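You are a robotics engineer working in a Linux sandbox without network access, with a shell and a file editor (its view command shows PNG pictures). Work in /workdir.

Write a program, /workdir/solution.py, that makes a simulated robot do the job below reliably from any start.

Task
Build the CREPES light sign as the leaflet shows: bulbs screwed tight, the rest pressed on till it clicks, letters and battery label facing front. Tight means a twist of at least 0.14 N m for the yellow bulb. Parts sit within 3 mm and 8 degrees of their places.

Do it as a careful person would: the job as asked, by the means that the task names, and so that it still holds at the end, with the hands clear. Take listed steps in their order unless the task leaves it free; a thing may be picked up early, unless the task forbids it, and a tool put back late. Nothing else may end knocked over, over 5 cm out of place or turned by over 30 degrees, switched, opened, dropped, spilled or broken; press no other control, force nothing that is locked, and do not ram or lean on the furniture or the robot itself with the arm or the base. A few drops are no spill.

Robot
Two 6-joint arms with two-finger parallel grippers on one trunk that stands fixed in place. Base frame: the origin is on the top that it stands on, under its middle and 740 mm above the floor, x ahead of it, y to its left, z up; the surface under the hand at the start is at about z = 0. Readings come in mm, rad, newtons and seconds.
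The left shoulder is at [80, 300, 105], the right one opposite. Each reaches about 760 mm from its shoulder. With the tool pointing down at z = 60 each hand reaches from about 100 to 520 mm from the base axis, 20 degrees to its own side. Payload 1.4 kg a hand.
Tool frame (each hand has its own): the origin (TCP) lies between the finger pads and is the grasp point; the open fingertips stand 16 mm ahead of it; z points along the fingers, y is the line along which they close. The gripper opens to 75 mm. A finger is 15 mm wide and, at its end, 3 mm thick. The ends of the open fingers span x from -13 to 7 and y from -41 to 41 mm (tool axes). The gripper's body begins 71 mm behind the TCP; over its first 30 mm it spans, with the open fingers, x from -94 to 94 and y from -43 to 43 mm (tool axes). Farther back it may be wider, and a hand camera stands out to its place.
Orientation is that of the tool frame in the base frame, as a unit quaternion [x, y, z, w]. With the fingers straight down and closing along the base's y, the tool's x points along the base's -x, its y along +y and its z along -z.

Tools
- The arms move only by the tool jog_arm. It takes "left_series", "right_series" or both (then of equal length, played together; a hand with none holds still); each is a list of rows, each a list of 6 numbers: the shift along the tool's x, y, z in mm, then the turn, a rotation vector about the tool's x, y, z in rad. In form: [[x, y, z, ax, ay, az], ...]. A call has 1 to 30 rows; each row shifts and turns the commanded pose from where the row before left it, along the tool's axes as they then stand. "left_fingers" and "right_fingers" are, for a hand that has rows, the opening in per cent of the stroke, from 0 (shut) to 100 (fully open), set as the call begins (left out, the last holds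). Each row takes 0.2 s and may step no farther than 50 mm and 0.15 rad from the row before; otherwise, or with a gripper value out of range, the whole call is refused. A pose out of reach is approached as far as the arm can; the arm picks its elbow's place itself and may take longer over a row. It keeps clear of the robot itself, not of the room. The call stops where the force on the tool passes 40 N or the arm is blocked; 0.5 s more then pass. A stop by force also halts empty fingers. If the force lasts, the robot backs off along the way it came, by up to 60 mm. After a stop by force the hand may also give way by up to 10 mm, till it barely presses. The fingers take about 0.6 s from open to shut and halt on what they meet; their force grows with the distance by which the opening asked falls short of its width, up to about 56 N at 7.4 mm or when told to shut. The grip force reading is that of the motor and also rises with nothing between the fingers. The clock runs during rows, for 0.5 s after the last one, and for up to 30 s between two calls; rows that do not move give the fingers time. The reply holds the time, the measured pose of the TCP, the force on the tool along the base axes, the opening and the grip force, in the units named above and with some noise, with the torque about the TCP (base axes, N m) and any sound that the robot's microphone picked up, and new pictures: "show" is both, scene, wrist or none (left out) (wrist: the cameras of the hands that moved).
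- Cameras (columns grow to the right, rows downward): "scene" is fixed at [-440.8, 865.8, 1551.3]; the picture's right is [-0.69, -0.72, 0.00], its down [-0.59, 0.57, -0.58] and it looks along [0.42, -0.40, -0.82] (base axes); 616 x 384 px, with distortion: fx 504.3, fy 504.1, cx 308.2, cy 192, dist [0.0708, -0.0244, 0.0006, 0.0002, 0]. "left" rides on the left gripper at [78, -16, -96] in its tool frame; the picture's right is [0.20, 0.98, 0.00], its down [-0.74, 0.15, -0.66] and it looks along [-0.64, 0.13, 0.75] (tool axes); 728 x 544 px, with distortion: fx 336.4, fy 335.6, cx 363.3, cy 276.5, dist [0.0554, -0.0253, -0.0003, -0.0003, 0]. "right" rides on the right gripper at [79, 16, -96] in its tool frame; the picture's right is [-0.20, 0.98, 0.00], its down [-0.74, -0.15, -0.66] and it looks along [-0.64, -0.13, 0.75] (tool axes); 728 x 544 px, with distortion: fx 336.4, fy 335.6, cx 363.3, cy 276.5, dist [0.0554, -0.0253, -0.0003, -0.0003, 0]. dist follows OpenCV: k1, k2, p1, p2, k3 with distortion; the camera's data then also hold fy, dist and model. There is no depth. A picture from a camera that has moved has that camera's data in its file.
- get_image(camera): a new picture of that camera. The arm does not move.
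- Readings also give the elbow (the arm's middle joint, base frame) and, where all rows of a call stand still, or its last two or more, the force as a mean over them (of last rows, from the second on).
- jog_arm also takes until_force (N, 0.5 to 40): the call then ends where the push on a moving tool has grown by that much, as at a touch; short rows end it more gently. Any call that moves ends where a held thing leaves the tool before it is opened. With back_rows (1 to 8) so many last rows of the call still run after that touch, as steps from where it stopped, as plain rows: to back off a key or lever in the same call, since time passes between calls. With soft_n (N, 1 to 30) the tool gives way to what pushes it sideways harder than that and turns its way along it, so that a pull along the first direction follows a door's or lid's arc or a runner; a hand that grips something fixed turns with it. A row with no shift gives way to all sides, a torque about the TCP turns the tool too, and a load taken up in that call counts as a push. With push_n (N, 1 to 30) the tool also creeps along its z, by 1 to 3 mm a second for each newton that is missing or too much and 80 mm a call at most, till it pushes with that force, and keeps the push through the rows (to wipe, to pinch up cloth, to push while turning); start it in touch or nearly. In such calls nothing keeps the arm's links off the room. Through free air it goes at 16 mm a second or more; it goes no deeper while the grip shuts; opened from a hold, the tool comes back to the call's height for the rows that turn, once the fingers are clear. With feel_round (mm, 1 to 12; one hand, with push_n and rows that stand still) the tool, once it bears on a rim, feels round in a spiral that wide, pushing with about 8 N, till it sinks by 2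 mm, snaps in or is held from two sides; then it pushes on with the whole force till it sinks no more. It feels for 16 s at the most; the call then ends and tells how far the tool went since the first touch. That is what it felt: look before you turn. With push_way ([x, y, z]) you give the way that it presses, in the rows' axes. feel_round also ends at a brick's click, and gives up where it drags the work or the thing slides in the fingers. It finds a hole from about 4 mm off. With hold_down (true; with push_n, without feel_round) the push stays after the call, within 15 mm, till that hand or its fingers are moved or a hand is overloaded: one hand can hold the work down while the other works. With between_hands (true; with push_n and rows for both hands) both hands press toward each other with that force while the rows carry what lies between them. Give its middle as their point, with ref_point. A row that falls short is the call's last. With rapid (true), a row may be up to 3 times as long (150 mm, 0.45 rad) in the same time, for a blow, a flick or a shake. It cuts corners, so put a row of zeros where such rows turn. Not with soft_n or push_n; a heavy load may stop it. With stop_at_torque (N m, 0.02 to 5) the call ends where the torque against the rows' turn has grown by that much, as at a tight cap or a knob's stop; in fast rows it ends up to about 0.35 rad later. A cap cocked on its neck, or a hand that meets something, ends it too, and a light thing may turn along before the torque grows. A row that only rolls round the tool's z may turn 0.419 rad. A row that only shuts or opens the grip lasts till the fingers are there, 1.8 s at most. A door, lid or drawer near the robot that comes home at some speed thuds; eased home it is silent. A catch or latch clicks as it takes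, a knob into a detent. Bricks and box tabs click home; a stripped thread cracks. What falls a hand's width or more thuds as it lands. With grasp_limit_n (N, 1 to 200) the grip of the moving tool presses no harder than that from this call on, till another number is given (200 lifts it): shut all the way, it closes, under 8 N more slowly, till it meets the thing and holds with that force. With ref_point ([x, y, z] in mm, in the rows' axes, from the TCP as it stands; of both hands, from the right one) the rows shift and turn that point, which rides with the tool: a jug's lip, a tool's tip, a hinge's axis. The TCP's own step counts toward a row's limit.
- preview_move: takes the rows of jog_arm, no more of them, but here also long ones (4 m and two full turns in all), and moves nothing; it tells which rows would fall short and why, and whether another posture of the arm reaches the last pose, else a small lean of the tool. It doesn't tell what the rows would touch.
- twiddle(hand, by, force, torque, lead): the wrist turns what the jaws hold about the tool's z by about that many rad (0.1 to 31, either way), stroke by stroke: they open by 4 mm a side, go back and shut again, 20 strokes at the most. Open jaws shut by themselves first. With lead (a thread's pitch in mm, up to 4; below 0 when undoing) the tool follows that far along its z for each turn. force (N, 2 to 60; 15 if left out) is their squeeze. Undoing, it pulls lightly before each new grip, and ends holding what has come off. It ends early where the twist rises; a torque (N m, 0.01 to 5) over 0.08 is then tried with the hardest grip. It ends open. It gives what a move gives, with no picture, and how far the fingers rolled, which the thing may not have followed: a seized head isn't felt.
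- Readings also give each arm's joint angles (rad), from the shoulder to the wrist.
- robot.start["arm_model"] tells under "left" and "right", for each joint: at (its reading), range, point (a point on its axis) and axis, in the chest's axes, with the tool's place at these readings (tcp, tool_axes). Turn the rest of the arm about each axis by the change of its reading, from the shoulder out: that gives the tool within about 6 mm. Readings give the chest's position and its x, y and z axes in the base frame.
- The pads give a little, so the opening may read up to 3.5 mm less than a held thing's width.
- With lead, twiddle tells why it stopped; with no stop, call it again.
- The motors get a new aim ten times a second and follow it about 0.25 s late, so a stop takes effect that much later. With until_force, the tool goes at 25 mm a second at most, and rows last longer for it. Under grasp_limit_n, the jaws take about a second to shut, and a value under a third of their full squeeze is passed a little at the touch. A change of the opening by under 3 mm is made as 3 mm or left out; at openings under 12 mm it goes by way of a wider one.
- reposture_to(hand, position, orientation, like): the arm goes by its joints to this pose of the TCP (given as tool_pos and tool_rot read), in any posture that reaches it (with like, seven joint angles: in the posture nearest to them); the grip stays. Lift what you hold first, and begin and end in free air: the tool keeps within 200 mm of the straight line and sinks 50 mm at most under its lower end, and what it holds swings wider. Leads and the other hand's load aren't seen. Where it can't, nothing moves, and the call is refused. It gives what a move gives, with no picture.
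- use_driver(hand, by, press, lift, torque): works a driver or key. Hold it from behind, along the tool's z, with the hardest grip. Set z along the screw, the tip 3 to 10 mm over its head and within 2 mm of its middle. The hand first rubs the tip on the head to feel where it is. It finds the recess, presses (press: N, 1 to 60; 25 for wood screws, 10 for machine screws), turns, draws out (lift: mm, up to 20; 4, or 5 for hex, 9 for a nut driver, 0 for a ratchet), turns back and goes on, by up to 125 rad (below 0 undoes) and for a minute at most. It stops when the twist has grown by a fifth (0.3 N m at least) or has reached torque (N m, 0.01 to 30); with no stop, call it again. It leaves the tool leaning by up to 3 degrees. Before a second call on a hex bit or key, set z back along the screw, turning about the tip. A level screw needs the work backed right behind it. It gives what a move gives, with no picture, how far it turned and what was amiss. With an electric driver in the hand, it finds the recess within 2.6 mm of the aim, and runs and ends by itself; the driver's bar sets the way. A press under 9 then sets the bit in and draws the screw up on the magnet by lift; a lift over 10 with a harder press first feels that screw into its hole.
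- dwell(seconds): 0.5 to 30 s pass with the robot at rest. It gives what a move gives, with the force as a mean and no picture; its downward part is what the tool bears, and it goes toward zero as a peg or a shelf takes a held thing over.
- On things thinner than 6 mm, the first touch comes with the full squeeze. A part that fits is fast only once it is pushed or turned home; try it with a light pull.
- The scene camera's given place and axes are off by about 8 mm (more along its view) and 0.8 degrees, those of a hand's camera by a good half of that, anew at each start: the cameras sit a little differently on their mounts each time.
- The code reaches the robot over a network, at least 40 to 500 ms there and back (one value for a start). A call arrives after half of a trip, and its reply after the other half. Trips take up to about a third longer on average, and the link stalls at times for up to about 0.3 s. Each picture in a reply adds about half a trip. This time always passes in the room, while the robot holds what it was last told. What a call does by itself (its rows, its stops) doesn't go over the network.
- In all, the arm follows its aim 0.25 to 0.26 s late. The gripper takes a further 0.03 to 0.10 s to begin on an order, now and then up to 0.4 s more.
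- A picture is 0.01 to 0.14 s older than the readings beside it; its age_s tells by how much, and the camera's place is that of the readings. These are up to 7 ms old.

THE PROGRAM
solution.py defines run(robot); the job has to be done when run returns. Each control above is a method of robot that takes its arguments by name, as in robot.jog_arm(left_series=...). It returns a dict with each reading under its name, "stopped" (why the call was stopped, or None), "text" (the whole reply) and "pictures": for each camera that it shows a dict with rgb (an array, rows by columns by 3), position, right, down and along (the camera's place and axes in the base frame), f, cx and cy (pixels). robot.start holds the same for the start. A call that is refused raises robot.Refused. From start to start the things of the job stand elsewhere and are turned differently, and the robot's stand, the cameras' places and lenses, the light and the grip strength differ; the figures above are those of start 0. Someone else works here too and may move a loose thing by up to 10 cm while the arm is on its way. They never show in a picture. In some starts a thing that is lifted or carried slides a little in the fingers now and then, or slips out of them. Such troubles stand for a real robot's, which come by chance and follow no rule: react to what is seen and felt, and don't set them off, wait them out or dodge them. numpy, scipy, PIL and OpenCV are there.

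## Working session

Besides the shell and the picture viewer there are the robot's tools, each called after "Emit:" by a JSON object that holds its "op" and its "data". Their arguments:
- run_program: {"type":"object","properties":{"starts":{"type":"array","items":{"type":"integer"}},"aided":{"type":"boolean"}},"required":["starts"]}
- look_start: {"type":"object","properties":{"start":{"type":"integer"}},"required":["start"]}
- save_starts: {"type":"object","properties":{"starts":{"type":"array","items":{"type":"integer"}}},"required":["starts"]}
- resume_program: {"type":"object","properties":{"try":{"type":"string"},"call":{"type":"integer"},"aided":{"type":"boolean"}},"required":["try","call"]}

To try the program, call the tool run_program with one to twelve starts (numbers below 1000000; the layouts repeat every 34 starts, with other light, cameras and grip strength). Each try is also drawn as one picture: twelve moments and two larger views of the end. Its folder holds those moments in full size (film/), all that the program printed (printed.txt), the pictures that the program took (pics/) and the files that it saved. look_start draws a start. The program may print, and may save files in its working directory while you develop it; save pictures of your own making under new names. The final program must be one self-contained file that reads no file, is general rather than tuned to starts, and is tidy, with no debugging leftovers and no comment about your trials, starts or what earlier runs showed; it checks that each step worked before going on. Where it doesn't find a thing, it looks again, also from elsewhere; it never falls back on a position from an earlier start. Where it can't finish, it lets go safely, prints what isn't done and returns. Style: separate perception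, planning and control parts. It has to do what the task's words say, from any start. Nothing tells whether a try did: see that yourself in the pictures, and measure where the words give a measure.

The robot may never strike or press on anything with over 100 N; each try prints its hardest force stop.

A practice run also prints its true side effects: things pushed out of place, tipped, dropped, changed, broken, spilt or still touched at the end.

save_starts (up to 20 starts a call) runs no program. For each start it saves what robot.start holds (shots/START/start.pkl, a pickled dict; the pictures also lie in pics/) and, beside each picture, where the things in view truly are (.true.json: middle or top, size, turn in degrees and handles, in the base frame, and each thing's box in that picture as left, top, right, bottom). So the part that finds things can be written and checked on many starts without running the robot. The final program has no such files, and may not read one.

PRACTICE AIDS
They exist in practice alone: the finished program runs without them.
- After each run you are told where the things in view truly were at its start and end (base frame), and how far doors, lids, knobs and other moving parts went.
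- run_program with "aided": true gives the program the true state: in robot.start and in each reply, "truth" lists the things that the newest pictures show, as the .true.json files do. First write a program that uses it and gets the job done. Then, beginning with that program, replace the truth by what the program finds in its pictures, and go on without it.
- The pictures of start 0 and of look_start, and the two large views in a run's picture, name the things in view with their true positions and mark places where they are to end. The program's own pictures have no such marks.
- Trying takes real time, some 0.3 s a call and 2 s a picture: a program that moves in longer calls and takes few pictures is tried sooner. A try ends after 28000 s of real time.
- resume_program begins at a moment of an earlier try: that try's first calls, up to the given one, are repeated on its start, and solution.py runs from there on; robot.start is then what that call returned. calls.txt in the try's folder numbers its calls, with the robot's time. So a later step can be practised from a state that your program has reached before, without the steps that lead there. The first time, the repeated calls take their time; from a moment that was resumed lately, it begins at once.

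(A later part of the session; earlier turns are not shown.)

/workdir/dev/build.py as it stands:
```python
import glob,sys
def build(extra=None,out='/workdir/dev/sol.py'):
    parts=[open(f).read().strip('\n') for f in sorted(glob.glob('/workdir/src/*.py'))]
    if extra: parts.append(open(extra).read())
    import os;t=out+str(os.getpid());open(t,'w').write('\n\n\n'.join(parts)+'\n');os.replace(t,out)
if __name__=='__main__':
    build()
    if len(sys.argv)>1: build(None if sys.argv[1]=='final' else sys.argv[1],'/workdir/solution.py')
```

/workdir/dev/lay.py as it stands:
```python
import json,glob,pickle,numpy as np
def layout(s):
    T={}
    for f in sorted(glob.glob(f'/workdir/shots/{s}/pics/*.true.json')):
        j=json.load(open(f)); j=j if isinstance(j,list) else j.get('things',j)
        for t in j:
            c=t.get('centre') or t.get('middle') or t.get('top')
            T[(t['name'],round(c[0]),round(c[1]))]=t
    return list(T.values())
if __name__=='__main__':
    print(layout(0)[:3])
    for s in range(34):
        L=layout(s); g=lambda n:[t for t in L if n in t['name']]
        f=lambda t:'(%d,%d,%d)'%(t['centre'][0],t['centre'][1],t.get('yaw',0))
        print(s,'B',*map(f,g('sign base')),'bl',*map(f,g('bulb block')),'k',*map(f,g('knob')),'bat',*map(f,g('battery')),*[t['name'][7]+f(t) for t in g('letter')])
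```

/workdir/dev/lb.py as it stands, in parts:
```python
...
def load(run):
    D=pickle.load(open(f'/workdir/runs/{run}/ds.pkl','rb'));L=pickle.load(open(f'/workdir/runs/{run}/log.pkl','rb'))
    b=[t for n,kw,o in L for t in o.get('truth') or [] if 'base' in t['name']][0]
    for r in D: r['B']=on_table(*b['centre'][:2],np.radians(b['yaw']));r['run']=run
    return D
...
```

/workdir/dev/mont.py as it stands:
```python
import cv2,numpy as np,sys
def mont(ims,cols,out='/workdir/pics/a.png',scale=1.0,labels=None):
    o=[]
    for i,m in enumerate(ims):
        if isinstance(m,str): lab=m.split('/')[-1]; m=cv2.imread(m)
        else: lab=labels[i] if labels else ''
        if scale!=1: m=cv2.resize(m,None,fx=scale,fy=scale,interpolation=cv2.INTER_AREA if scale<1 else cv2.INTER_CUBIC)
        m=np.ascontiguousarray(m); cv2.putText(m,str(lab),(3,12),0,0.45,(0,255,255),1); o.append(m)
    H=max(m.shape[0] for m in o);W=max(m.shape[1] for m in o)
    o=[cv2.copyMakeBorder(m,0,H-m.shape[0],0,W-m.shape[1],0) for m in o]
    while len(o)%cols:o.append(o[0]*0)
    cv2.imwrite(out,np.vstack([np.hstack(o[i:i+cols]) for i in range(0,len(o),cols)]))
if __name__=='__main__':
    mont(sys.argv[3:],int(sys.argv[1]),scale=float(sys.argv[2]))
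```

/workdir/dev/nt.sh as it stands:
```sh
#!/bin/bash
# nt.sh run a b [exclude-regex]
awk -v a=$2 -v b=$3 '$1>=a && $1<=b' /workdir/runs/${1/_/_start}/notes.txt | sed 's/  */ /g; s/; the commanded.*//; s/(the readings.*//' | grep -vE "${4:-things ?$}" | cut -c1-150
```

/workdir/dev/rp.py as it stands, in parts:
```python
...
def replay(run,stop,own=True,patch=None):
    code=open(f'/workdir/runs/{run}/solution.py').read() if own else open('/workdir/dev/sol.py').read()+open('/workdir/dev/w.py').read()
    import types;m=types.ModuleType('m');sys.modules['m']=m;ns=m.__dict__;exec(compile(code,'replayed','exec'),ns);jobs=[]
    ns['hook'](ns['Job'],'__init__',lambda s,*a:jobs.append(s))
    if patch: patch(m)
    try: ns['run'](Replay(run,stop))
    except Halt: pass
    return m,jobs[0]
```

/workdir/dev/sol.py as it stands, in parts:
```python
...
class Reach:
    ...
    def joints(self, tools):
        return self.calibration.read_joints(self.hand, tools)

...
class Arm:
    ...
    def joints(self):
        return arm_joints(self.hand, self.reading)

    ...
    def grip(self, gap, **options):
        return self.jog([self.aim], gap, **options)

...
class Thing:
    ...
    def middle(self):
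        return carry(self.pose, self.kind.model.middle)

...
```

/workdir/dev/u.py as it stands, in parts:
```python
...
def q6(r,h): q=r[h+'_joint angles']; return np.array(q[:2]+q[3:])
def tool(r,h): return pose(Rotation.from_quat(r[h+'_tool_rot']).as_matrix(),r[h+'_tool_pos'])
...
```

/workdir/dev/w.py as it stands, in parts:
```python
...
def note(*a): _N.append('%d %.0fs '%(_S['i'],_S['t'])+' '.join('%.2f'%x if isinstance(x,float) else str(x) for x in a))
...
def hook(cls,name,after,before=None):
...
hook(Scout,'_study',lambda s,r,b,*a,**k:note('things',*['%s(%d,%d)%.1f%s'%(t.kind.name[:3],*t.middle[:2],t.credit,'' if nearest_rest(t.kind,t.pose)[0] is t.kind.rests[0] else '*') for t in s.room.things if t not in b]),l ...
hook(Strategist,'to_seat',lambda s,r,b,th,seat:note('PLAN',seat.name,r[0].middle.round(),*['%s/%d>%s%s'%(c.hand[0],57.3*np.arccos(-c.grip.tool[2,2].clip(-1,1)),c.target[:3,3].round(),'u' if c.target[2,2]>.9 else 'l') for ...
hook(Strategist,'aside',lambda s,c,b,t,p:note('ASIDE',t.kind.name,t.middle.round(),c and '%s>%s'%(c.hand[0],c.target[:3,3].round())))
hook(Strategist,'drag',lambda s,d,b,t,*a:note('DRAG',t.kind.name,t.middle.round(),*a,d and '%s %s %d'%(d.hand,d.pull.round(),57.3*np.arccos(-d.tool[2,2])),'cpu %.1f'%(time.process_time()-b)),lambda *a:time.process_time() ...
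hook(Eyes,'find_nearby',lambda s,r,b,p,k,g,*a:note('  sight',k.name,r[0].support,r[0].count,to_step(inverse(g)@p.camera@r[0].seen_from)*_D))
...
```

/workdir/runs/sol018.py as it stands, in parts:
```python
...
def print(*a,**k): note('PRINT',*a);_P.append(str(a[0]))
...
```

```bash
cd /workdir; cat src/70_rig.py; cat dev/tr4.py; cat dev/tr3.py
```

```text
# ----------------------------------------------------------------------------------------------
# Control: the arms
# ----------------------------------------------------------------------------------------------

MOST_ROWS = 30
SWIFT, FAST, STEADY, SLOW = (90.0, 0.28), (46.0, 0.14), (22.0, 0.07), (8.0, 0.03)
# How far a joint's aim runs ahead before it follows (rad), and how hard it then presses (N m per rad).
SLACK, STIFFNESS = np.radians([0.1, 0.4, 0.4, 0.3, 0.4, 0.2]), np.array([330.0, 330.0, 330.0, 13.0, 13.0, 13.0])


class Setback(Exception):
    """A step did not go as planned; the caller looks again and plans anew."""


def paced(poses, pace, gentle_ends=False):
    """Row ends along a stack of poses (the first left out), at most a pace (mm, rad) apart."""
    steps = to_step(inverse(poses[:-1]) @ poses[1:])
    lengths = np.maximum(np.linalg.norm(steps[:, :3], axis=1) / pace[0], np.linalg.norm(steps[:, 3:], axis=1) / pace[1])
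    marks = np.concatenate([[0.0], np.cumsum(lengths + 1e-9)])
    sizes = np.ones(int(np.ceil(marks[-1])))
    if gentle_ends:
        sizes = np.concatenate([[0.4], sizes, [0.4]])
    ends = []
    for mark in np.cumsum(sizes) / sizes.sum() * marks[-1]:
        k = min(np.searchsorted(marks, mark), len(poses) - 1) - 1
        ends.append(blend(poses[k], poses[k + 1], (mark - marks[k]) / (marks[k + 1] - marks[k])))
    return ends


class Arm:
    """One arm: its readings, its true pose, and moves given as true poses."""

    def __init__(self, rig, hand):
        self.rig, self.hand, self.calibration = rig, hand, rig.calibration
        self.shape = HandShape(hand)
        self.aim = self.reading
        self.mount, self.mount_support = None, 0.0

    def value(self, name):
        return self.rig.reply[f"{self.hand}_{name}"]

    @property
    def reading(self):
        return pose(Rotation.from_quat(self.value("tool_rot")).as_matrix(), self.value("tool_pos"))

    @property
    def joints(self):
        return arm_joints(self.hand, self.reading)

    @property
    def tool(self):
        return self.calibration.true_tool(self.hand, self.joints)

    @property
    def gap(self):
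        return self.value("finger_gap")

    def joints_for(self, tool):
        return self.calibration.read_joints(self.hand, tool)

    def as_read(self, tool):
        return arm_pose(self.hand, self.joints_for(tool))

    def bearing(self, tool, point, force):
        """What to add to the joints' aim so that the tool, held up at a pose, exerts a force at a point."""
        _, points, axes = arm_chain(self.hand, self.joints_for(tool))
        return 1e-3 * np.sum(np.cross(point - points, force) * axes, -1) / STIFFNESS

    def astray(self, end):
        """Whether the tool is farther from a row end than the joints' slack explains."""
        distance, angle = apart(self.reading, end)
        return distance > 9.0 or angle > 0.06

    @property
    def strained(self):
        """Whether the force on the tool is more than the joints' friction explains."""
        return norm(self.value("wrist_force")) > 12.0

    def line(self, start, end, pace):
        """Row ends for a straight move between true poses."""
        return paced(np.array([self.as_read(start), self.as_read(end)]), pace)

    def way(self, joints, pace=FAST):
        """Row ends for a route given in joint angles."""
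        return paced(arm_pose(self.hand, joints), pace, gentle_ends=True)

    def rows(self, ends, longest):
        """The rows that lead from the present aim through these poses."""
        rows = []
        for start, end in zip([self.aim] + ends, ends):
            stops = [start] + paced(np.array([start, end]), longest)
            rows += [to_step(inverse(a) @ b).round(5).tolist() for a, b in zip(stops, stops[1:])]
        return rows

    def jog(self, ends, gap=None, look=False, **options):
        """Runs through row ends (as read), kept within the joints' ranges; returns why it was stopped, or None."""
        ends = list(arm_pose(self.hand, np.clip(arm_joints(self.hand, np.array(ends)), *JOINT_RANGE)))
        rows = self.rows(ends, (147.0, 0.44) if options.get("rapid") else (49.0, 0.148))
        if gap is not None:
            options[f"{self.hand}_fingers"] = float(np.clip(100 * gap / STROKE, 0, 100))
        for chunk in np.array_split(np.arange(len(rows)), -(-len(rows) // MOST_ROWS)):
            if look and chunk[-1] == len(rows) - 1:
                options["show"] = "wrist"
            reply = self.rig.call("jog_arm", **{f"{self.hand}_series": [rows[k] for k in chunk]}, **options)
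            halted = reply["stopped"] or next((key for key in reply if "out of reach" in key), None)
            if halted:
                self.aim = self.reading
                return reply["stopped"] or (halted if self.astray(ends[-1]) else None)
        self.aim = ends[-1]
        return None

    def resume(self):
        """Takes the aim back to where the tool is, after it has not got to a row end."""
        if self.strained:
            self.jog([self.reading])
        self.aim = self.reading

    def grip(self, gap, **options):
        return self.jog([self.aim], gap, **options)

    def correct(self, tool, pace=SLOW, look=False):
        """Moves the aim by as much as the tool is off a true pose."""
        ends = paced(np.array([self.aim, self.aim @ inverse(self.reading) @ self.as_read(tool)]), pace)
        return self.jog(ends + ends[-1:] * look, look=look)


class Descent:
    """Comes down to tool poses the same way each time, so that the joints' slack repeats and can be allowed for."""

    def __init__(self, arm, tool):
        back = arm.joints_for(shift(0, 0, 7.0) @ tool) - arm.joints_for(tool)
        self.arm, self.back = arm, np.copysign(np.maximum(np.abs(back), 2.4 * SLACK), back)
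        self.lag, self.hovers = -np.copysign(SLACK, back), 0

    def aim_for(self, tool, extra=0.0):
        return arm_pose(self.arm.hand, self.arm.joints_for(tool) + self.lag + extra)

    def hover(self, tool, look=True):
        """Goes to a pose in free air and notes how far the joints stay behind; returns what stopped it, or None."""
        over, end = self.aim_for(tool, self.back), self.aim_for(tool)
        ends = paced(np.array([self.arm.aim, over]), (12.0, 0.04)) + [over] + paced(np.array([over, end]), (4.0, 0.03))
        stopped = self.arm.jog(ends + [end], look=look)
        if not stopped and self.arm.astray(end):
            self.arm.resume()
            return "something is in the way"
        self.hovers += 1
        self.lag += (arm_joints(self.arm.hand, self.arm.aim) - self.arm.joints - self.lag) * (0.8 if self.hovers == 1 else 0.55)
        return stopped

    def sink(self, tool):
        return self.arm.jog(paced(np.array([self.arm.aim, self.aim_for(tool)]), (4.0, 0.03)))

    def bear(self, tool, point, force):
        """Aims so that the tool, held up at a pose, presses straight down at a point with that force."""
        start, end = self.arm.aim, self.aim_for(tool, self.arm.bearing(tool, point, -force * UP))
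        return self.arm.jog([blend(start, end, share) for share in (0.3, 0.6, 0.8, 1.0, 1.0)])


class Rig:
    """The robot: its two arms, its last reply and what is known of its errors."""

    def __init__(self, robot):
        self.robot, self.reply, self.heard = robot, robot.start, ""
        self.calibration = Calibration()
        self.arms = {hand: Arm(self, hand) for hand in HANDS}

    def call(self, name, **arguments):
        try:
            self.reply = getattr(self.robot, name)(**arguments)
        except self.robot.Refused as refusal:
            raise Setback(f"a move was refused: {refusal}") from None
        self.heard += str(self.reply.get("heard") or "")
        return self.reply

    @property
    def clicked(self):
        return "snap" in self.heard or "click" in self.heard

    def links(self, seeing):
        """Sets of points whose hulls hold the robot's post and arms, but for one arm's wrist and hand."""
        cube = np.array(list(product((-1.0, 1.0), repeat=3)))
        chains = [(np.array([[0.0, 0.0, 20.0], [-220.0, 0.0, 600.0]]), 32.0)]
        for hand, arm in self.arms.items():
            tool, points, _ = arm_chain(hand, self.calibration.true_joints(hand, arm.joints))
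            chain = np.vstack([points[0] * [1, 1, 0.3], points[1:5], carry(tool, [-40.0, 0.0, -30.0])])
            chains.append((chain[:4] if arm is seeing else chain, 42.0))
        for chain, radius in chains:
            for start, end in zip(chain, chain[1:]):
                yield (np.linspace(start, end, 8)[:, None] + radius * cube).reshape(-1, 3)

    def shot(self, hand, wait=False):
        """A hand's picture: that of the last reply if it has one, else (or after a wait) a new one."""
        if wait or hand not in (self.reply.get("pictures") or {}):
            self.arms[hand].jog([self.arms[hand].aim] * (6 if wait else 1), look=True)
        return self.reply["pictures"][hand]
from u import *
for a in sys.argv[1:]:
    r,c=a.split(':');run=r.replace('_','_start');L=pickle.load(open(f'/workdir/runs/{run}/log.pkl','rb'));lo,hi=map(int,c.split('-'));print(a)
    aim={h:tool(L[0][2],h) for h in HANDS}
    for i in range(1,hi+1):
        n,kw,o=L[i];h='left' if 'left_series' in kw else 'right'
        for row in kw[h+'_series']: aim[h]=aim[h]@from_step(np.array(row,float))
        if o['stopped'] or any('out of reach' in k for k in o): aim[h]=tool(o,h)
        if i>=lo: q=q6(o,h);print(' ',i,h[0],len(kw[h+'_series']),'q',q,'aim-q deg',(57.3*(arm_joints(h,aim[h])-q)).round(1),'F',o[h+'_wrist_force'],'T',o[h+'_torque'])
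from u import *
for a in sys.argv[1:]:
    r,c=a.split(':');run=r.replace('_','_start');L=pickle.load(open(f'/workdir/runs/{run}/log.pkl','rb'));lo,hi=(map(int,c.split('-')) if '-' in c else (int(c),int(c)));print(a)
    for i in range(lo,hi+1):
        n,kw,o=L[i];h='left' if 'left_series' in kw else 'right';rows=np.array(kw.get(h+'_series',[[0]*6]))
        T=tool(o,h);print(' ',i,h[0],len(rows),'sum',rows.sum(0)[:3].round(1),{k:v for k,v in kw.items() if 'series' not in k},'pos',T[:3,3].round(1),'lean %.0f'%(57.3*np.arccos(-T[2,2])),'F',o[h+'_wrist_force'],'gap',o[h+'_finger_gap'],(o['stopped'] or '')[:30])
```

```bash
cd /workdir/dev; python3 tr4.py 018_112:334-346 018_112:389-397 018_116:390-396; cd ..; dev/nt.sh 018_112 334 347 "head pan"; dev/nt.sh 018_112 388 398 "head pan"; dev/nt.sh 018_116 388 397 "head pan"
```

```text
018_112:334-346
  334 l 1 q [0.3  0.12 1.88 0.68 1.67 0.26] aim-q deg [ 0.   0.4 -0.1 -0.2 -0.1 -0.5] F [-0.2, 0.4, 0.9] T [0.0, 0.0, -0.02]
  335 l 1 q [0.3  0.12 1.88 0.68 1.67 0.26] aim-q deg [ 0.3  0.4 -0.1 -0.2  0.1 -0.3] F [-1.4, 0.3, -0.1] T [-0.02, 0.0, -0.01]
  336 l 23 q [ 0.79  0.71  0.57  1.28  1.57 -0.  ] aim-q deg [ 0.2  0.6 -1.   0.7  0.1 -0.2] F [-2.1, 1.5, -2.0] T [-0.01, -0.02, 0.01]
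  337 l 4 q [0.79 0.8  0.53 1.32 1.58 0.  ] aim-q deg [ 0.1  1.7 -3.2  2.  -0.1  0.1] F [-1.6, 1.8, -1.9] T [-0.01, -0.04, -0.01]
  338 l 6 q [0.79 0.8  0.56 1.32 1.58 0.01] aim-q deg [ 0.1 -0.1 -0.1 -0.5 -0.1 -0.1] F [2.4, -3.0, -0.1] T [0.01, 0.03, -0.04]
  339 l 6 q [0.78 0.82 0.52 1.33 1.57 0.01] aim-q deg [ 0.1  0.6 -1.4  0.1  0.  -0.1] F [1.6, -2.2, 1.0] T [0.01, 0.05, 0.0]
  340 l 6 q [0.78 0.84 0.46 1.33 1.58 0.01] aim-q deg [ 0.2  0.4 -0.4  0.8 -0.1 -0.2] F [-2.6, 2.5, -1.7] T [-0.06, -0.02, -0.01]
  341 l 6 q [0.78 0.84 0.46 1.33 1.57 0.01] aim-q deg [ 0.2  0.3 -0.3  0.9 -0.  -0.2] F [-2.2, 0.9, -0.7] T [-0.01, -0.03, 0.02]
  342 l 6 q [0.78 0.86 0.45 1.32 1.57 0.01] aim-q deg [ 0.3 -0.3  0.1  2.2  0.3 -0.1] F [2.3, -2.5, -0.7] T [-0.1, -0.08, 0.01]
  343 l 6 q [0.78 0.86 0.45 1.32 1.57 0.01] aim-q deg [ 0.3 -0.3 -0.   2.2  0.3 -0.1] F [0.8, -2.8, 0.8] T [-0.08, -0.05, -0.01]
  344 l 6 q [0.78 0.86 0.43 1.32 1.57 0.01] aim-q deg [ 0.2 -0.3  0.4  3.7  0.2 -0.2] F [1.4, -1.5, -0.7] T [-0.17, -0.16, 0.01]
  345 l 3 q [0.78 0.87 0.32 1.34 1.58 0.01] aim-q deg [ 0.2  0.3 -4.9  6.8 -0.1 -0.2] F [-8.9, 8.9, -13.6] T [-0.23, -0.22, 0.05]
  346 l 1 q [0.79 0.87 0.26 1.39 1.58 0.01] aim-q deg [ 0.1  0.2 -1.2  4.3 -0.3 -0.2] F [0.3, -0.2, 0.1] T [-0.17, -0.15, 0.0]
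018_112:389-397
  389 l 21 q [0.78 0.82 0.44 1.09 1.59 0.  ] aim-q deg [-0.3  3.1 -6.2  0.8 -0.4 -0.2] F [-3.1, 1.4, -1.4] T [-0.05, -0.01, 0.01]
  390 l 4 q [0.78 0.83 0.56 1.05 1.59 0.  ] aim-q deg [-0.1  2.3 -4.9 -0.6 -0.3 -0.1] F [1.5, -1.8, 0.8] T [0.02, 0.01, 0.03]
  391 l 5 q [0.79 0.79 0.66 0.97 1.59 0.  ] aim-q deg [-0.2  1.8 -4.1 -0.9 -0.  -0.1] F [2.2, -2.8, 0.2] T [0.04, 0.01, 0.02]
  392 l 5 q [0.79 0.8  0.63 0.99 1.59 0.  ] aim-q deg [-0.3  2.  -4.5 -0.8 -0.2  0.1] F [2.2, -2.4, 1.5] T [0.02, 0.01, 0.0]
  393 l 5 q [0.79 0.84 0.54 1.06 1.59 0.01] aim-q deg [-0.2  3.2 -6.8  0.4 -0.  -0.2] F [-1.3, 0.5, -1.3] T [0.0, 0.02, -0.02]
  394 l 5 q [0.79 0.85 0.5  1.06 1.59 0.01] aim-q deg [-0.2  3.9 -7.4  1.4  0.  -0.1] F [-2.2, 2.2, -1.8] T [-0.03, 0.0, 0.01]
  395 l 5 q [0.79 0.85 0.53 1.06 1.59 0.  ] aim-q deg [-0.3  3.4 -7.3  0.6 -0.1  0.1] F [1.8, -1.9, -0.1] T [-0.02, 0.02, 0.02]
  396 l 5 q [0.79 0.82 0.59 1.01 1.59 0.01] aim-q deg [-0.3  2.5 -5.5 -0.4 -0.3 -0.1] F [2.4, -3.0, 1.2] T [0.0, 0.06, 0.01]
  397 l 3 q [0.79 0.79 0.5  1.05 1.59 0.  ] aim-q deg [-0.2  3.  -5.7  0.4 -0.4  0.2] F [-1.1, 2.0, -1.7] T [-0.01, 0.0, 0.02]
018_116:390-396
  390 r 1 q [ 0.86  0.01  2.04  1.22  0.96 -1.82] aim-q deg [ 0.3 -0.3  0.3 -0.3 -0.3  0.5] F [-0.6, -0.4, -0.4] T [0.01, 0.0, -0.03]
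  391 r 19 q [ 0.59  0.76  0.55  1.35  1.05 -0.87] aim-q deg [ 0.1  0.1  0.4 -0.4 -0.   0.3] F [-0.2, 0.4, -0.2] T [-0.01, -0.01, -0.01]
  392 r 4 q [ 0.6   0.78  0.63  1.32  1.11 -0.87] aim-q deg [ 0.3  0.1 -0.6 -0.   0.5  0.3] F [3.1, 2.1, 0.5] T [0.02, 0.02, -0.03]
  393 r 7 q [ 0.61  0.95  0.3   1.48  1.12 -0.85] aim-q deg [ 0.1  2.6 -3.7  4.2  0.6 -0.4] F [-2.6, -2.1, 7.3] T [-0.21, 0.04, -0.03]
  394 r 3 q [ 0.61  0.83  0.41  1.43  1.13 -0.86] aim-q deg [ 0.1  0.1 -0.1 -0.3  0.2 -0.2] F [1.7, 0.4, -0.8] T [-0.03, 0.0, 0.01]
  395 r 1 q [ 0.61  0.83  0.41  1.43  1.13 -0.86] aim-q deg [ 0.1  0.1 -0.1 -0.3  0.2 -0.2] F [1.9, 1.3, 0.6] T [-0.02, -0.01, -0.06]
  396 r 13 q [ 1.22  0.91  0.63  1.11  1.36 -0.29] aim-q deg [ 0.2  0.1  0.3 -0.7  0.1  0.4] F [0.1, -1.1, 0.1] T [-0.02, 0.02, 0.01]
335 994s took 19.20 [ 0.1 0. -0.5 0. -0.1 0. ] F [-1.4, 0.3, -0.1]
336 999s held [ 0.6 0.4 -0. 0.1 0.2 0.2] gap 19.20 11 0.63/124 0.63/123
336 999s seat [ 5.4 -0. 54.7 -0.2 -5.5 -0.5] 0.68/103 moved [ 0.8 -0.7 1. ] 
338 1004s held [ 0.5 0.3 -0.1 0.1 0.1 0.3] gap 19.20 64 0.50/73 0.48/64
338 1004s seat [-5.1 1. 13.6 0.5 0.6 -0.3] 0.80/136 moved [2.9 0.3 1.6] 
339 1007s held [ 0.5 0.3 -0.2 0.1 0.1 0.3] gap 19.20 11 0.50/72 0.51/74
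339 1007s seat [-2.2 0.4 14.6 0. 0.1 -0. ] 0.80/137 moved [3.2 0.4 1.8] 
340 1010s held [ 0.4 0.4 -0. 0.2 0.1 0.3] gap 19.20 11 0.50/81 0.51/83
341 1012s WAIT 0.77/121
341 1012s seat [ 6.1 1. 18.6 0. -1.4 0.2] 0.77/119 moved [ 3.9 -0.4 1.6] 
342 1014s held [0.4 0.4 0. 0.2 0.1 0.3] gap 19.20 11 0.47/81 0.51/85
343 1017s WAIT 0.72/114
343 1017s seat [10.6 -0.7 13. -0.4 -1.6 -0. ] 0.74/118 moved [4.3 0. 2.8] 
344 1019s RESUME
344 1019s PRINT letter 5 (E): a move was cut short: something is in the way
345 1020s FORCE [-8.9, 8.9, -13.6] rise
346 1021s held [0.6 0.3 0. 0.1 0.2 0.2] gap 19.20 11 0.61/120 0.62/121
347 1024s REPLY left hand out of reach, approached as far as the arm can: row 2 (row 2: joint 4 at its end (1 is at the shoulder); short by 22.0 mm an
347 1024s PRINT E: a move was cut short: left hand out of reach, approached as far as the arm can
388 1120s took 19.60 [-0.5 0. -1.6 0. -0.3 0. ] F [1.1, 0.2, 0.1]
389 1126s held [-0. 0.7 -0. 0.4 0. 0.3] gap 19.60 11 0.48/97 0.55/99
389 1126s seat [ 6.6 1.9 55.2 0.1 -3.7 0.2] 0.24/4 moved [0. 0. 0.] 
391 1130s held [ 0.1 0.6 -0. 0.4 -0. 0.4] gap 19.60 11 0.54/57 0.62/65
391 1130s seat [-1.2 1.5 13.6 0.3 -0. -0.1] 0.79/63 moved [ 0.5 -0.1 1.4] 
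392 1132s held [-0.8 0.8 0.8 0.5 -1.3 0.3] gap 19.60 11 0.64/68 0.63/67
392 1132s seat [ 2.6 -0.1 15. 0.1 -1.2 -0.2] 0.79/58 moved [0.6 0.3 1.4] 
393 1135s held [-0.9 0.8 0.7 0.6 -1.3 0.5] gap 19.60 11 0.56/63 0.61/66
393 1135s seat [-1.6 -1. 15.8 -0.2 -0. -0.1] 0.77/65 moved [1.6 0.8 1.9] 
394 1137s held [-0.9 0.8 0.7 0.4 -1.1 0.2] gap 19.60 11 0.57/67 0.62/70
394 1137s seat [ 3.2 -0.5 19.4 -0.1 -0.8 0.2] 0.86/59 moved [1.8 1. 1.8] 
395 1139s held [ 0.2 0.6 -0.2 0.4 -0.2 0.4] gap 19.60 11 0.57/59 0.61/62
395 1139s seat [-5.2 1. 11.9 0.4 1.6 -0.2] 0.73/69 moved [1.5 0.7 1.7] 
396 1142s held [-0.8 0.8 0.7 0.6 -1.4 0.4] gap 19.60 11 0.62/66 0.61/62
396 1142s seat [ 2.5 0.7 13.4 0.1 -1. 0. ] 0.78/60 moved [0.7 0.5 1.3] 
396 1142s PRINT letter 6 (S): the S could not be lined up
398 1144s held [-1.4 0.4 -0.9 0.4 0.2 0.4] gap 19.60 11 0.56/114 0.69/129
388 1349s sight P 0.80 141 [-0.7 -0.6 0.3 -0.7 -0.2 1. ]
390 1352s took 19.60 [-0.5 -0. 0.2 -0. 0.1 -0. ] F [-0.6, -0.4, -0.4]
391 1357s held [ 2.2 -0.3 1.2 -0.3 -3.4 0.1] gap 19.60 1 0.73/136 0.73/136
391 1357s seat [-10.4 1.8 54.4 3.6 6.8 0.8] 0.87/160 moved [ 1.7 1.2 -0.9] 
393 1361s RESUME
393 1361s PRINT letter 4 (P): a move was cut short: something is in the way
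395 1363s held SLID [ 4.4 -0.4 6.4 -0.1 -4.5 0. ] gap 19.60 11 0.46/84 0.88/161
396 1367s RESUME
396 1367s held [-0.2 -0.1 0.5 -0. 0.1 -0. ] gap 19.60 1 0.81/163 0.81/163
```

```bash
cd /workdir; cat src/60_space.py src/65_transfers.py; grep -n "JOINT_LOW\|JOINT_HIGH\|JOINT_RANGE" src/*.py
```

```text
# ----------------------------------------------------------------------------------------------
# Planning: free space and the ways through it
# ----------------------------------------------------------------------------------------------

MAP_CELL, MAP_CORNER, MAP_SHAPE = 2.5, np.array([-200.0, -800.0]), (480, 640)
LEAST_ROOM, LEAST_CLEARANCE, BACK_OFF = 0.03, 2.5, 42.0


def map_cells(points):
    cells = ((points[..., :2] - MAP_CORNER) / MAP_CELL).astype(np.int32)
    return cells[..., 0].clip(0, MAP_SHAPE[0] - 1), cells[..., 1].clip(0, MAP_SHAPE[1] - 1)


def stamp_column(heights, x, y, radius, top):
    mark = np.zeros(MAP_SHAPE, np.uint8)
    row, col = map_cells(np.array([x, y]))
    cv2.circle(mark, (int(col), int(row)), int(radius / MAP_CELL), 1, -1)
    np.maximum(heights, mark * np.int16(top), out=heights)


def stamp_points(heights, points):
    np.maximum.at(heights, map_cells(points), points[:, 2].astype(np.int16) + 1)


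class Terrain:
    """The heights of all that stands on the table, widened in steps to tell how clear a point is."""

    STEPS = np.array([0, 1, 2, 3, 5, 7, 10])

    def __init__(self, heights):
        self.heights = np.stack([cv2.dilate(heights, disc(step)) for step in self.STEPS], -1)
        self.heights[self.heights == 0] = -100

    def clearances(self, points, margins=0.0):
        """How clear (mm, up to 25) each point is; the table top counts three times as far."""
        over = points[..., 2:].astype(np.float32) - self.heights[map_cells(points)]
        beside = np.minimum(over, (self.STEPS * MAP_CELL).astype(np.float32)).max(-1)
        return np.minimum(beside - margins, 3 * (points[..., 2] - margins))

    def clearance(self, points):
        return self.clearances(points).min(-1)


class Reach:
    """What one arm can do in a given terrain; joints are readings, poses are true, and limits hold for both."""

    def __init__(self, shape, calibration, terrain):
        self.hand, self.shape, self.calibration, self.terrain = shape.hand, shape, calibration, terrain
        error = calibration.error(self.hand, calibration.USUAL_POSTURE)
        self.low, self.high = JOINT_LOW - np.minimum(error, 0.0), JOINT_HIGH - np.maximum(error, 0.0)

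    def joints(self, tools):
        return self.calibration.read_joints(self.hand, tools)

    def room(self, tools):
        """How far (rad) the arm stays from its joints' limits, or as much from the robot's body."""
        joints = self.joints(tools)
        return np.minimum(joint_room(joints, self.low, self.high), LEAST_ROOM + body_gap(self.hand, joints) / 300.0)

    def clearances(self, tools, gaps, load=None):
        """Of each point of the hand, of the arm, and of what the hand holds (load, in the tool frame)."""
        parts = [self.terrain.clearances(carry(tools, self.shape.opened(gaps)), self.shape.margins),
                 self.terrain.clearances(self.shape.arm(arm_joints(self.hand, tools)))]
        if load is not None:
            points = carry(tools, load)
            parts.append(np.minimum(self.terrain.clearances(points), points[..., 2] - 3.0))
        return np.concatenate(parts, -1)

    def clearance(self, tools, gaps, load=None):
        return self.clearances(tools, gaps, load).min(-1)

    def eased(self, tool):
        """The pose, leant outward about the TCP as far as the wrist and the elbow need it."""
        for _ in range(12):
            joints = self.joints(tool)
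            excess = max(joints[3] - self.high[3] + 0.02, 0.15 * (self.low[2] - joints[2]))
            if excess <= 0:
                break
            axis = arm_chain(self.hand, joints)[2][3]
            tool = pose(Rotation.from_rotvec(-axis * (0.5 * excess + 0.004)).as_matrix() @ tool[:3, :3], tool[:3, 3])
        return tool

    def lifting_room(self, tools, lift):
        """The room at poses and that much higher; none where the fingers would not point down."""
        room = np.full(tools.shape[:-2], -1.0)
        likely = (tools[..., 2, 2] < -0.25) & (norm(tools[..., :2, 3] - ARM_FOOT[:2] * [1, SIDE[self.hand]], axis=-1) < 770)
        likely[likely] = joint_room(arm_joints(self.hand, tools[likely])) > -0.15
        lifted = tools[likely]
        lifted[:, 2, 3] += np.broadcast_to(lift, likely.shape)[likely]
        room[likely] = np.minimum(self.room(tools[likely]), self.room(lifted))
        return room

    def entry_clearance(self, tools, gaps):
        """The clearance of the hand as it comes to poses along its own axis."""
        clear = np.min([self.clearance(tools @ shift(0, 0, -back), gaps) for back in (0, 20, BACK_OFF)], 0)
        behind = self.joints(tools @ shift(0, 0, -BACK_OFF))
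        within = ((behind > self.low) & (behind < self.high))[..., [0, 4, 5]].all(-1)
        return np.where(within & (body_gap(self.hand, behind) > 0), clear, -1.0)

    def raised(self, joints, rise, draw_in=0.0):
        tool = arm_pose(self.hand, joints)
        inward = unit((ARM_FOOT * [1, SIDE[self.hand], 1] - tool[:3, 3]) * [1, 1, 0])
        moved = arm_joints(self.hand, shift(*(rise * UP + draw_in * inward)) @ tool)
        moved[[0, 4, 5]] = joints[[0, 4, 5]]
        moved[1:4] += max(self.low[2] + 0.1 - moved[2], 0.0) * np.array([-0.5, 1.0, -0.5])
        return np.clip(moved, self.low + 0.02, self.high - 0.02)

    def ways(self, start, end):
        """The corners of ways from start to end that are worth trying, the plainest first."""
        yield [start, end]
        heights = [arm_pose(self.hand, joints)[2, 3] for joints in (start, end)]
        for draw_in, rise in product((0.0, 90.0), (0.0, 35.0, 70.0, 110.0, 160.0, 230.0)):
            yield [start, *(self.raised(joints, max(heights) + rise - height, draw_in)
                            for joints, height in zip((start, end), heights)), end]
        random = np.random.default_rng(0)
        for _ in range(150):
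            first, last = (self.raised(joints, random.uniform(10, 160), random.uniform(-40, 80)) for joints in (start, end))
            middle = first + (last - first) * random.uniform(0, 1, 6).round(1)
            yield [start, first, self.raised(middle, random.uniform(0, 160), random.uniform(-40, 160)), last, end]

    def leeway(self, path, gap, load):
        """By how much a path is clearer than is wanted, and than is needed; near its ends less is asked."""
        tools = self.calibration.true_tool(self.hand, path)
        clear = np.c_[self.clearances(tools, gap, load), body_gap(self.hand, path)]
        gone = np.concatenate([[0.0], np.cumsum(norm(np.diff(tools[:, :3, 3], axis=0), axis=1))])
        wanted, needed = np.full(len(path), 15.0), np.full(len(path), LEAST_CLEARANCE)
        for ahead, away in ((slice(None), gone), (slice(None, None, -1), gone[-1] - gone[::-1])):
            rows = clear[ahead]
            rows -= np.minimum(rows[0], 0.0) * (np.logical_and.accumulate(rows < LEAST_CLEARANCE) & (away < 120.0)[:, None])
        for end, away in ((clear[0].min(), gone), (clear[-1].min(), gone[-1] - gone)):
            wanted, needed = np.minimum(wanted, end - 2.0 + 0.12 * away), np.minimum(needed, end - 2.0 + 0.03 * away)
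        return np.min(clear.min(1) - wanted), np.min(clear.min(1) - needed)

    def route(self, start, end, gap, load=None):
        """Joint angles, closely spaced, along a free way from start to end; None if none is found."""
        best, best_spare = None, -np.inf
        for count, corners in enumerate(self.ways(start, end)):
            path = np.vstack([start] + [np.linspace(a, b, 2 + int(np.abs(b - a).max() / 0.025))[1:]
                                        for a, b in zip(corners, corners[1:])])
            spare, least = self.leeway(path, gap, load)
            if spare > best_spare and least >= 0:
                best, best_spare = path, spare
            if best_spare >= -0.15 * max(count - 12, 0):
                break
        return best
# ----------------------------------------------------------------------------------------------
# Planning: chains of transfers that bring a part to its seat
# ----------------------------------------------------------------------------------------------


def opening_for(width, tight=False):
    return np.minimum(width + (9.0 if tight else 22.0), STROKE)


def good_grips(reaches, kind, frame):
    """How many grips take a part that rests on the table with room to spare."""
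    poses = kind.alike(frame)[::3]
    tools, gaps = poses[:, None] @ kind.tools, np.tile(opening_for(kind.widths), (len(poses), 1))
    count = 0
    for reach in reaches.values():
        roomy = reach.lifting_room(tools, 12.0) > 0.07
        count += np.sum(reach.entry_clearance(tools[roomy], gaps[roomy]) > 5.0) if roomy.any() else 0
    return count


def grips_with_room(reaches, grips, frame, lift):
    """Some of the grips for which a hand has the most room at a part with that pose, all unlike each other."""
    tools = frame @ np.reshape([grip.tool for grip in grips], (-1, 4, 4))
    gaps, chosen = opening_for(np.array([grip.width for grip in grips]), tight=True), set()
    for reach in reaches.values():
        open_ = np.flatnonzero(reach.lifting_room(tools, lift) > LEAST_ROOM)
        clear = reach.entry_clearance(tools[open_], gaps[open_]) if len(open_) else np.zeros(0)
        ranked = sorted(np.flatnonzero(clear > 1.0), key=lambda k: grips[open_[k]].cost - 0.1 * min(clear[k], 10.0))
        ways = [tuple(tools[open_[k], :3, :3].round(2).ravel()) for k in ranked]
        chosen |= {open_[k] for number, k in enumerate(ranked) if ways[:number].count(ways[number]) < 2}
    return [grips[index] for index in sorted(chosen)]


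@dataclass
class Station:
    """Poses in which a part may be left, how far it must go straight up there, what that costs, and the seat there."""
    poses: np.ndarray
    lift: float
    cost: np.ndarray = 0.0
    seat: Seat = None
    tight: bool = False

    def __post_init__(self):
        self.cost = np.zeros(len(self.poses)) + self.cost


@dataclass
class Transfer:
    """One hand takes the part from one pose and leaves it in another, at a station."""
    hand: str
    grip: Grip
    source: np.ndarray
    target: np.ndarray
    station: Station


class TransferPlanner:
    """The cheapest chain from a station to one of some goals; clearances are checked only as they are needed."""

    def __init__(self, kind, reaches, start, layovers, goals, shunned=(), fewest=1, later_reaches=None):
        self.kind, self.stations, self.fewest = kind, [start, *layovers, *goals], fewest
        self.reaches, self.later_reaches = reaches, later_reaches or reaches
        self.poses = np.concatenate([station.poses for station in self.stations])
        self.station = np.repeat(np.arange(len(self.stations)), [len(station.poses) for station in self.stations])
        self.lift, self.seated, self.tight = np.array([(station.lift, station.seat is not None, station.tight)
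                                                       for station in self.stations])[self.station].T
        self.fee = np.concatenate([station.cost for station in self.stations])
        self.first, self.last = self.station == 0, self.station > len(layovers)
        self.free_choice = ~self.first & (self.seated == 0)
        self.costs = np.stack([self._reach_costs(reaches[hand]) for hand in HANDS], 1)
        lean = np.arccos(np.clip(-kind.tools[:, 2, 2], -1, 1))
        self.costs[self.seated > 0] += np.where([grip.firm for grip in kind.grips], 2.5 * lean ** 2, np.inf)
        for hand, grip in shunned:
            self.costs[self.first, HANDS.index(hand)] += [0.6 * (other is grip) for other in kind.grips]
        self.checked = np.zeros(self.costs.shape[:2], bool)

    def _reach_costs(self, reach):
        room = np.concatenate([reach.lifting_room(self.poses[some, None] @ self.kind.tools, self.lift[some, None])
                               for some in np.array_split(np.arange(len(self.poses)), 1 + len(self.poses) // 400)])
        costs = 12 * np.maximum(0.2 - room, 0) ** 2 + 50 * np.maximum(LEAST_ROOM - room, 0)
        return np.where(room > 0.08 * self.free_choice[:, None], costs, np.inf) + [grip.cost for grip in self.kind.grips]

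    def _check(self, index, side):
        """Adds the cost of nearness to obstacles and of a cramped arm for all grips of one hand at one pose."""
        reach = (self.reaches if self.first[index] else self.later_reaches)[HANDS[side]]
        costs = self.costs[index, side]
        open_ = np.flatnonzero(np.isfinite(costs))
        tools = self.poses[index] @ self.kind.tools[open_]
        clear = reach.entry_clearance(tools, opening_for(self.kind.widths[open_], self.seated[index] or self.tight[index]))
        joints = reach.joints(tools)
        cramp = np.maximum(np.c_[joints[:, 0] - 1.0, joints[:, 2] - 2.2, joints[:, 1:4].sum(1) - 3.5], 0.0).sum(1)
        squeeze = 0.005 * np.maximum(14 - clear, 0) ** 2 + (0.3 if self.seated[index] else 1.0) * np.maximum(LEAST_CLEARANCE - clear, 0)
        costs[open_] += np.where(clear > 5.0 * self.free_choice[index], squeeze + 0.6 * cramp, np.inf)
        self.checked[index, side] = True

    def _cheapest(self):
        """The least cost as far as is known, and (source, side, grip, target) of each transfer in that chain."""
        costs = self.costs.reshape(len(self.poses), -1)
        arrived, rounds, best = np.where(self.first, 0.0, np.inf), [], (np.inf, 0, 0)
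        for count in range(1, 6):
            if count >= best[0]:
                break
            taking = arrived[:, None] + costs
            sources = taking.argmin(0)
            leaving = taking.min(0) + costs
            columns, arrived = leaving.argmin(1), leaving.min(1) + 1.0 + self.fee
            origins = np.arange(len(arrived))
            goal = np.flatnonzero(self.last)[arrived[self.last].argmin()]
            best = min(best, (arrived[goal], count, goal)) if count >= self.fewest else best
            if self.kind.round:
                order = np.lexsort((arrived, self.station))
                origins = order[np.searchsorted(self.station[order], self.station)]
            arrived = np.where(self.first | self.last, np.inf, arrived[origins])
            rounds.append((sources, columns, origins))
        chain, target = [], best[2]
        for number in reversed(range(best[1] if np.isfinite(best[0]) else 0)):
            sources, columns, _ = rounds[number]
            source = sources[columns[target]]
            chain.insert(0, (source, *divmod(columns[target], len(self.kind.grips)), target))
            target = rounds[number - 1][2][source]
        return best[0], chain

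    def plan(self):
        """The cost and the transfers; there are none if no chain is possible."""
        for index, side in product(np.flatnonzero(~self.free_choice), (0, 1)):
            self._check(index, side)
        while True:
            cost, chain = self._cheapest()
            doubtful = {(index, side) for source, side, _, target in chain for index in (source, target)
                        if not self.checked[index, side]}
            if not doubtful:
                return cost, [Transfer(HANDS[side], self.kind.grips[grip], self.poses[source], self.poses[target],
                                       self.stations[self.station[target]]) for source, side, grip, target in chain]
            for index, side in doubtful:
                for other in np.flatnonzero((self.station == self.station[index]) & ~self.checked[:, side]):
                    self._check(other, side)
src/10_geometry.py:14:JOINT_RANGE = np.array([[-2.58, -1.535, 0.28, -1.535, 0.04, -2.058], [3.01, 2.058, 3.05, 1.535, 3.1, 2.058]])
src/10_geometry.py:15:JOINT_LOW = np.array([-1.9, -0.9, 0.42, -1.536, 0.35, -2.059])
src/10_geometry.py:16:JOINT_HIGH = np.array([1.6, 2.059, 2.8, 1.52, 2.79, 2.059])
src/10_geometry.py:161:def joint_room(joints, low=JOINT_LOW, high=JOINT_HIGH):
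src/60_space.py:50:        self.low, self.high = JOINT_LOW - np.minimum(error, 0.0), JOINT_HIGH - np.maximum(error, 0.0)
src/70_rig.py:97:        ends = list(arm_pose(self.hand, np.clip(arm_joints(self.hand, np.array(ends)), *JOINT_RANGE)))
```

```bash
cd /workdir/dev; cat > t44.py <<'E'
from u import *
import glob,re
R=[]
for d in sorted(glob.glob('/workdir/runs/01[4568]_start*')):
    try: L=pickle.load(open(d+'/log.pkl','rb'));N=open(d+'/notes.txt').read().split('\n')
    except Exception: continue
    cur=None;seat=None
    for l in N:
        w=l.split()
        if len(w)<3 or not w[0].isdigit(): continue
        i=int(w[0])
        if w[2]=='PLAN': seat=' '.join(w[3:5]);cur=None
        if w[2]=='seat' and seat and not seat.startswith(('bulb','socket')):
            if cur is None: cur=dict(run=d[-12:],i=i,seat=seat,n=0,out='?',sinks=0);R.append(cur)
            cur['n']+=1
            if cur['n']==2:
                n,kw,o=L[i];h='left' if 'left_series' in kw else 'right';q=q6(o,h);cur['q']=q;cur['lean']=57.3*np.arccos(-tool(o,h)[2,2])
        if cur and w[2]=='sink': cur['sinks']+=1
        if cur and w[2]=='PRINT' and cur['out']=='?':
            cur['out']=' '.join(w[3:])[-40:]
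            if 'q' not in cur: n,kw,o=L[i];h='left' if 'left_series' in kw else 'right';q=q6(o,h);cur['q']=q;cur['lean']=57.3*np.arccos(-tool(o,h)[2,2])
        if cur and w[2]=='DONE':
            if cur['out']=='?': cur['out']='ok'
            cur=None
R=[r for r in R if 'q' in r]
print(len(R))
for lo,hi in ((0,.55),(.55,.7),(.7,.9),(.9,1.3),(1.3,2),(2,3)):
    for a,b in ((0,8),(8,20),(20,33),(33,90)):
        S=[r for r in R if lo<=r['q'][2]<hi and a<=r['lean']<b]
        if S: print('elbow %.2f-%.2f lean %d-%d n=%d ok=%d looks %.1f sinks %.1f'%(lo,hi,a,b,len(S),sum(r['out']=='ok' for r in S),np.mean([r['n'] for r in S]),np.mean([r['sinks'] for r in S])),[r['out'][-18:] for r in S if r['out']!='ok'])
E
python3 t44.py
```

```text
367
elbow 0.00-0.55 lean 33-90 n=3 ok=0 looks 1.0 sinks 0.0 ['hing is in the way', 'far in the fingers', 'hing is in the way']
elbow 0.55-0.70 lean 8-20 n=1 ok=1 looks 5.0 sinks 1.0 []
elbow 0.55-0.70 lean 20-33 n=7 ok=6 looks 5.0 sinks 0.9 ['hing is in the way']
elbow 0.55-0.70 lean 33-90 n=7 ok=6 looks 3.9 sinks 0.9 ['ld not be lined up']
elbow 0.70-0.90 lean 8-20 n=3 ok=3 looks 4.7 sinks 1.0 []
elbow 0.70-0.90 lean 20-33 n=25 ok=25 looks 4.3 sinks 1.1 []
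elbow 0.70-0.90 lean 33-90 n=14 ok=13 looks 4.0 sinks 1.1 ['far in the fingers']
elbow 0.90-1.30 lean 0-8 n=6 ok=6 looks 4.5 sinks 1.0 []
elbow 0.90-1.30 lean 8-20 n=63 ok=62 looks 3.9 sinks 1.1 ['hing is in the way']
elbow 0.90-1.30 lean 20-33 n=48 ok=46 looks 4.0 sinks 1.2 ['hing is in the way', 'hing is in the way']
elbow 0.90-1.30 lean 33-90 n=16 ok=16 looks 4.5 sinks 1.2 []
elbow 1.30-2.00 lean 0-8 n=78 ok=77 looks 3.6 sinks 1.1 ['ld not be lined up']
elbow 1.30-2.00 lean 8-20 n=69 ok=69 looks 3.4 sinks 1.0 []
elbow 1.30-2.00 lean 20-33 n=5 ok=5 looks 4.0 sinks 1.0 []
elbow 1.30-2.00 lean 33-90 n=4 ok=4 looks 4.0 sinks 1.0 []
elbow 2.00-3.00 lean 0-8 n=14 ok=14 looks 3.9 sinks 1.0 []
elbow 2.00-3.00 lean 8-20 n=4 ok=4 looks 3.2 sinks 1.0 []
```

```bash
cd /workdir; cat > /tmp/e.py <<'E'
import sys;sys.path.insert(0,'/workdir/dev');from ed import *
sub('65',"""        squeeze = 0.005""","""        stretch = self.seated[index] * np.maximum(0.8 - joints[:, 2], 0.0)
        squeeze = 0.005""")
sub('65',"squeeze + 0.6 * cramp, np.inf)","squeeze + 0.6 * cramp + 2.5 * stretch, np.inf)")
sub('65',"and of a cramped arm for all","and of a cramped or stretched arm for all")
p='/workdir/dev/w.py';s=open(p).read()
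s=s.replace("""lambda s,d,b,t,*a:note('DRAG',t.kind.name,t.middle.round(),*a,d and""","""lambda s,d,b,t,*a,**k:note('DRAG',t.kind.name,t.middle.round(),*a,*k,d and""")
s=s.replace("""'cpu %.1f'%(time.process_time()-b)),lambda *a:time.process_time())
hook(Eyes,'find_nearby'""","""'cpu %.1f'%(time.process_time()-b)),lambda *a,**k:time.process_time())
hook(Strategist,'rescue',lambda s,c,b,t,seat:note('RESCUE',t.kind.name,t.middle.round(),'top %.0f'%t.top,c and '%s/%d>%s'%(c.hand[0],57.3*np.arccos(-(c.source@c.grip.tool)[2,2].clip(-1,1)),c.target[:3,3].round()),'cpu %.1f'%(time.process_time()-b)),lambda *a,**k:time.process_time())
hook(Eyes,'find_nearby'""")
open(p,'w').write(s)
E
python3 /tmp/e.py; python3 dev/build.py; cd dev; (timeout 560 python3 dry.py 10 14 2 6 > /tmp/d1.txt 2>&1 &); timeout 560 python3 dry.py 1 22 13 16 > /tmp/d2.txt 2>&1; sleep 5; cat /tmp/d1.txt /tmp/d2.txt
```

```text
10 OK 966s 339c 86p cpu101  bu:r0 bu:r0 bu:r0 bu:r7 kn:r0 ba:rr7 C:lll7 R:ll7 E:ll14 P:lll21 E:ll28 S:lr24 0
14 OK 1091s 377c 95p cpu162 ~k17/160~R11/300 bu:r32 bu:r15 bu:r7 bu:r0 kn:rl0 ba:rr7 C:lll21 R:lll28 E:ll28 P:ll35 E:llr21 S:llr21 0
2 OK 1109s 378c 97p cpu202 +Pl~E68/100~E51/120 bu:l32 bu:l48 bu:r48 bu:r40 kn:l7 ba:ll15 C:lrl7 R:lrl7 E:lll14 P:rl14 E:lll14 S:lrl21 0
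1 OK 1153s 393c 99p cpu227 ~k28/100~P5/60~E34/60 bu:r24 bu:r7 bu:r7 bu:r7 kn:~k34/80~k28/220r24 ba:rrrrr7 C:ll21 R:lll42 E:lr41 P:llr42 E:llr42 S:lr24 0
22 OK 1092s 370c 98p cpu143 ~k45/99~P11/80~R51/119 bu:r24 bu:r7 bu:r0 bu:r0 kn:rl0 ba:lr0 C:ll14 R:lll21 E:ll21 P:lll21 E:lr21 S:~S5/59~S5/300lr14 0
```

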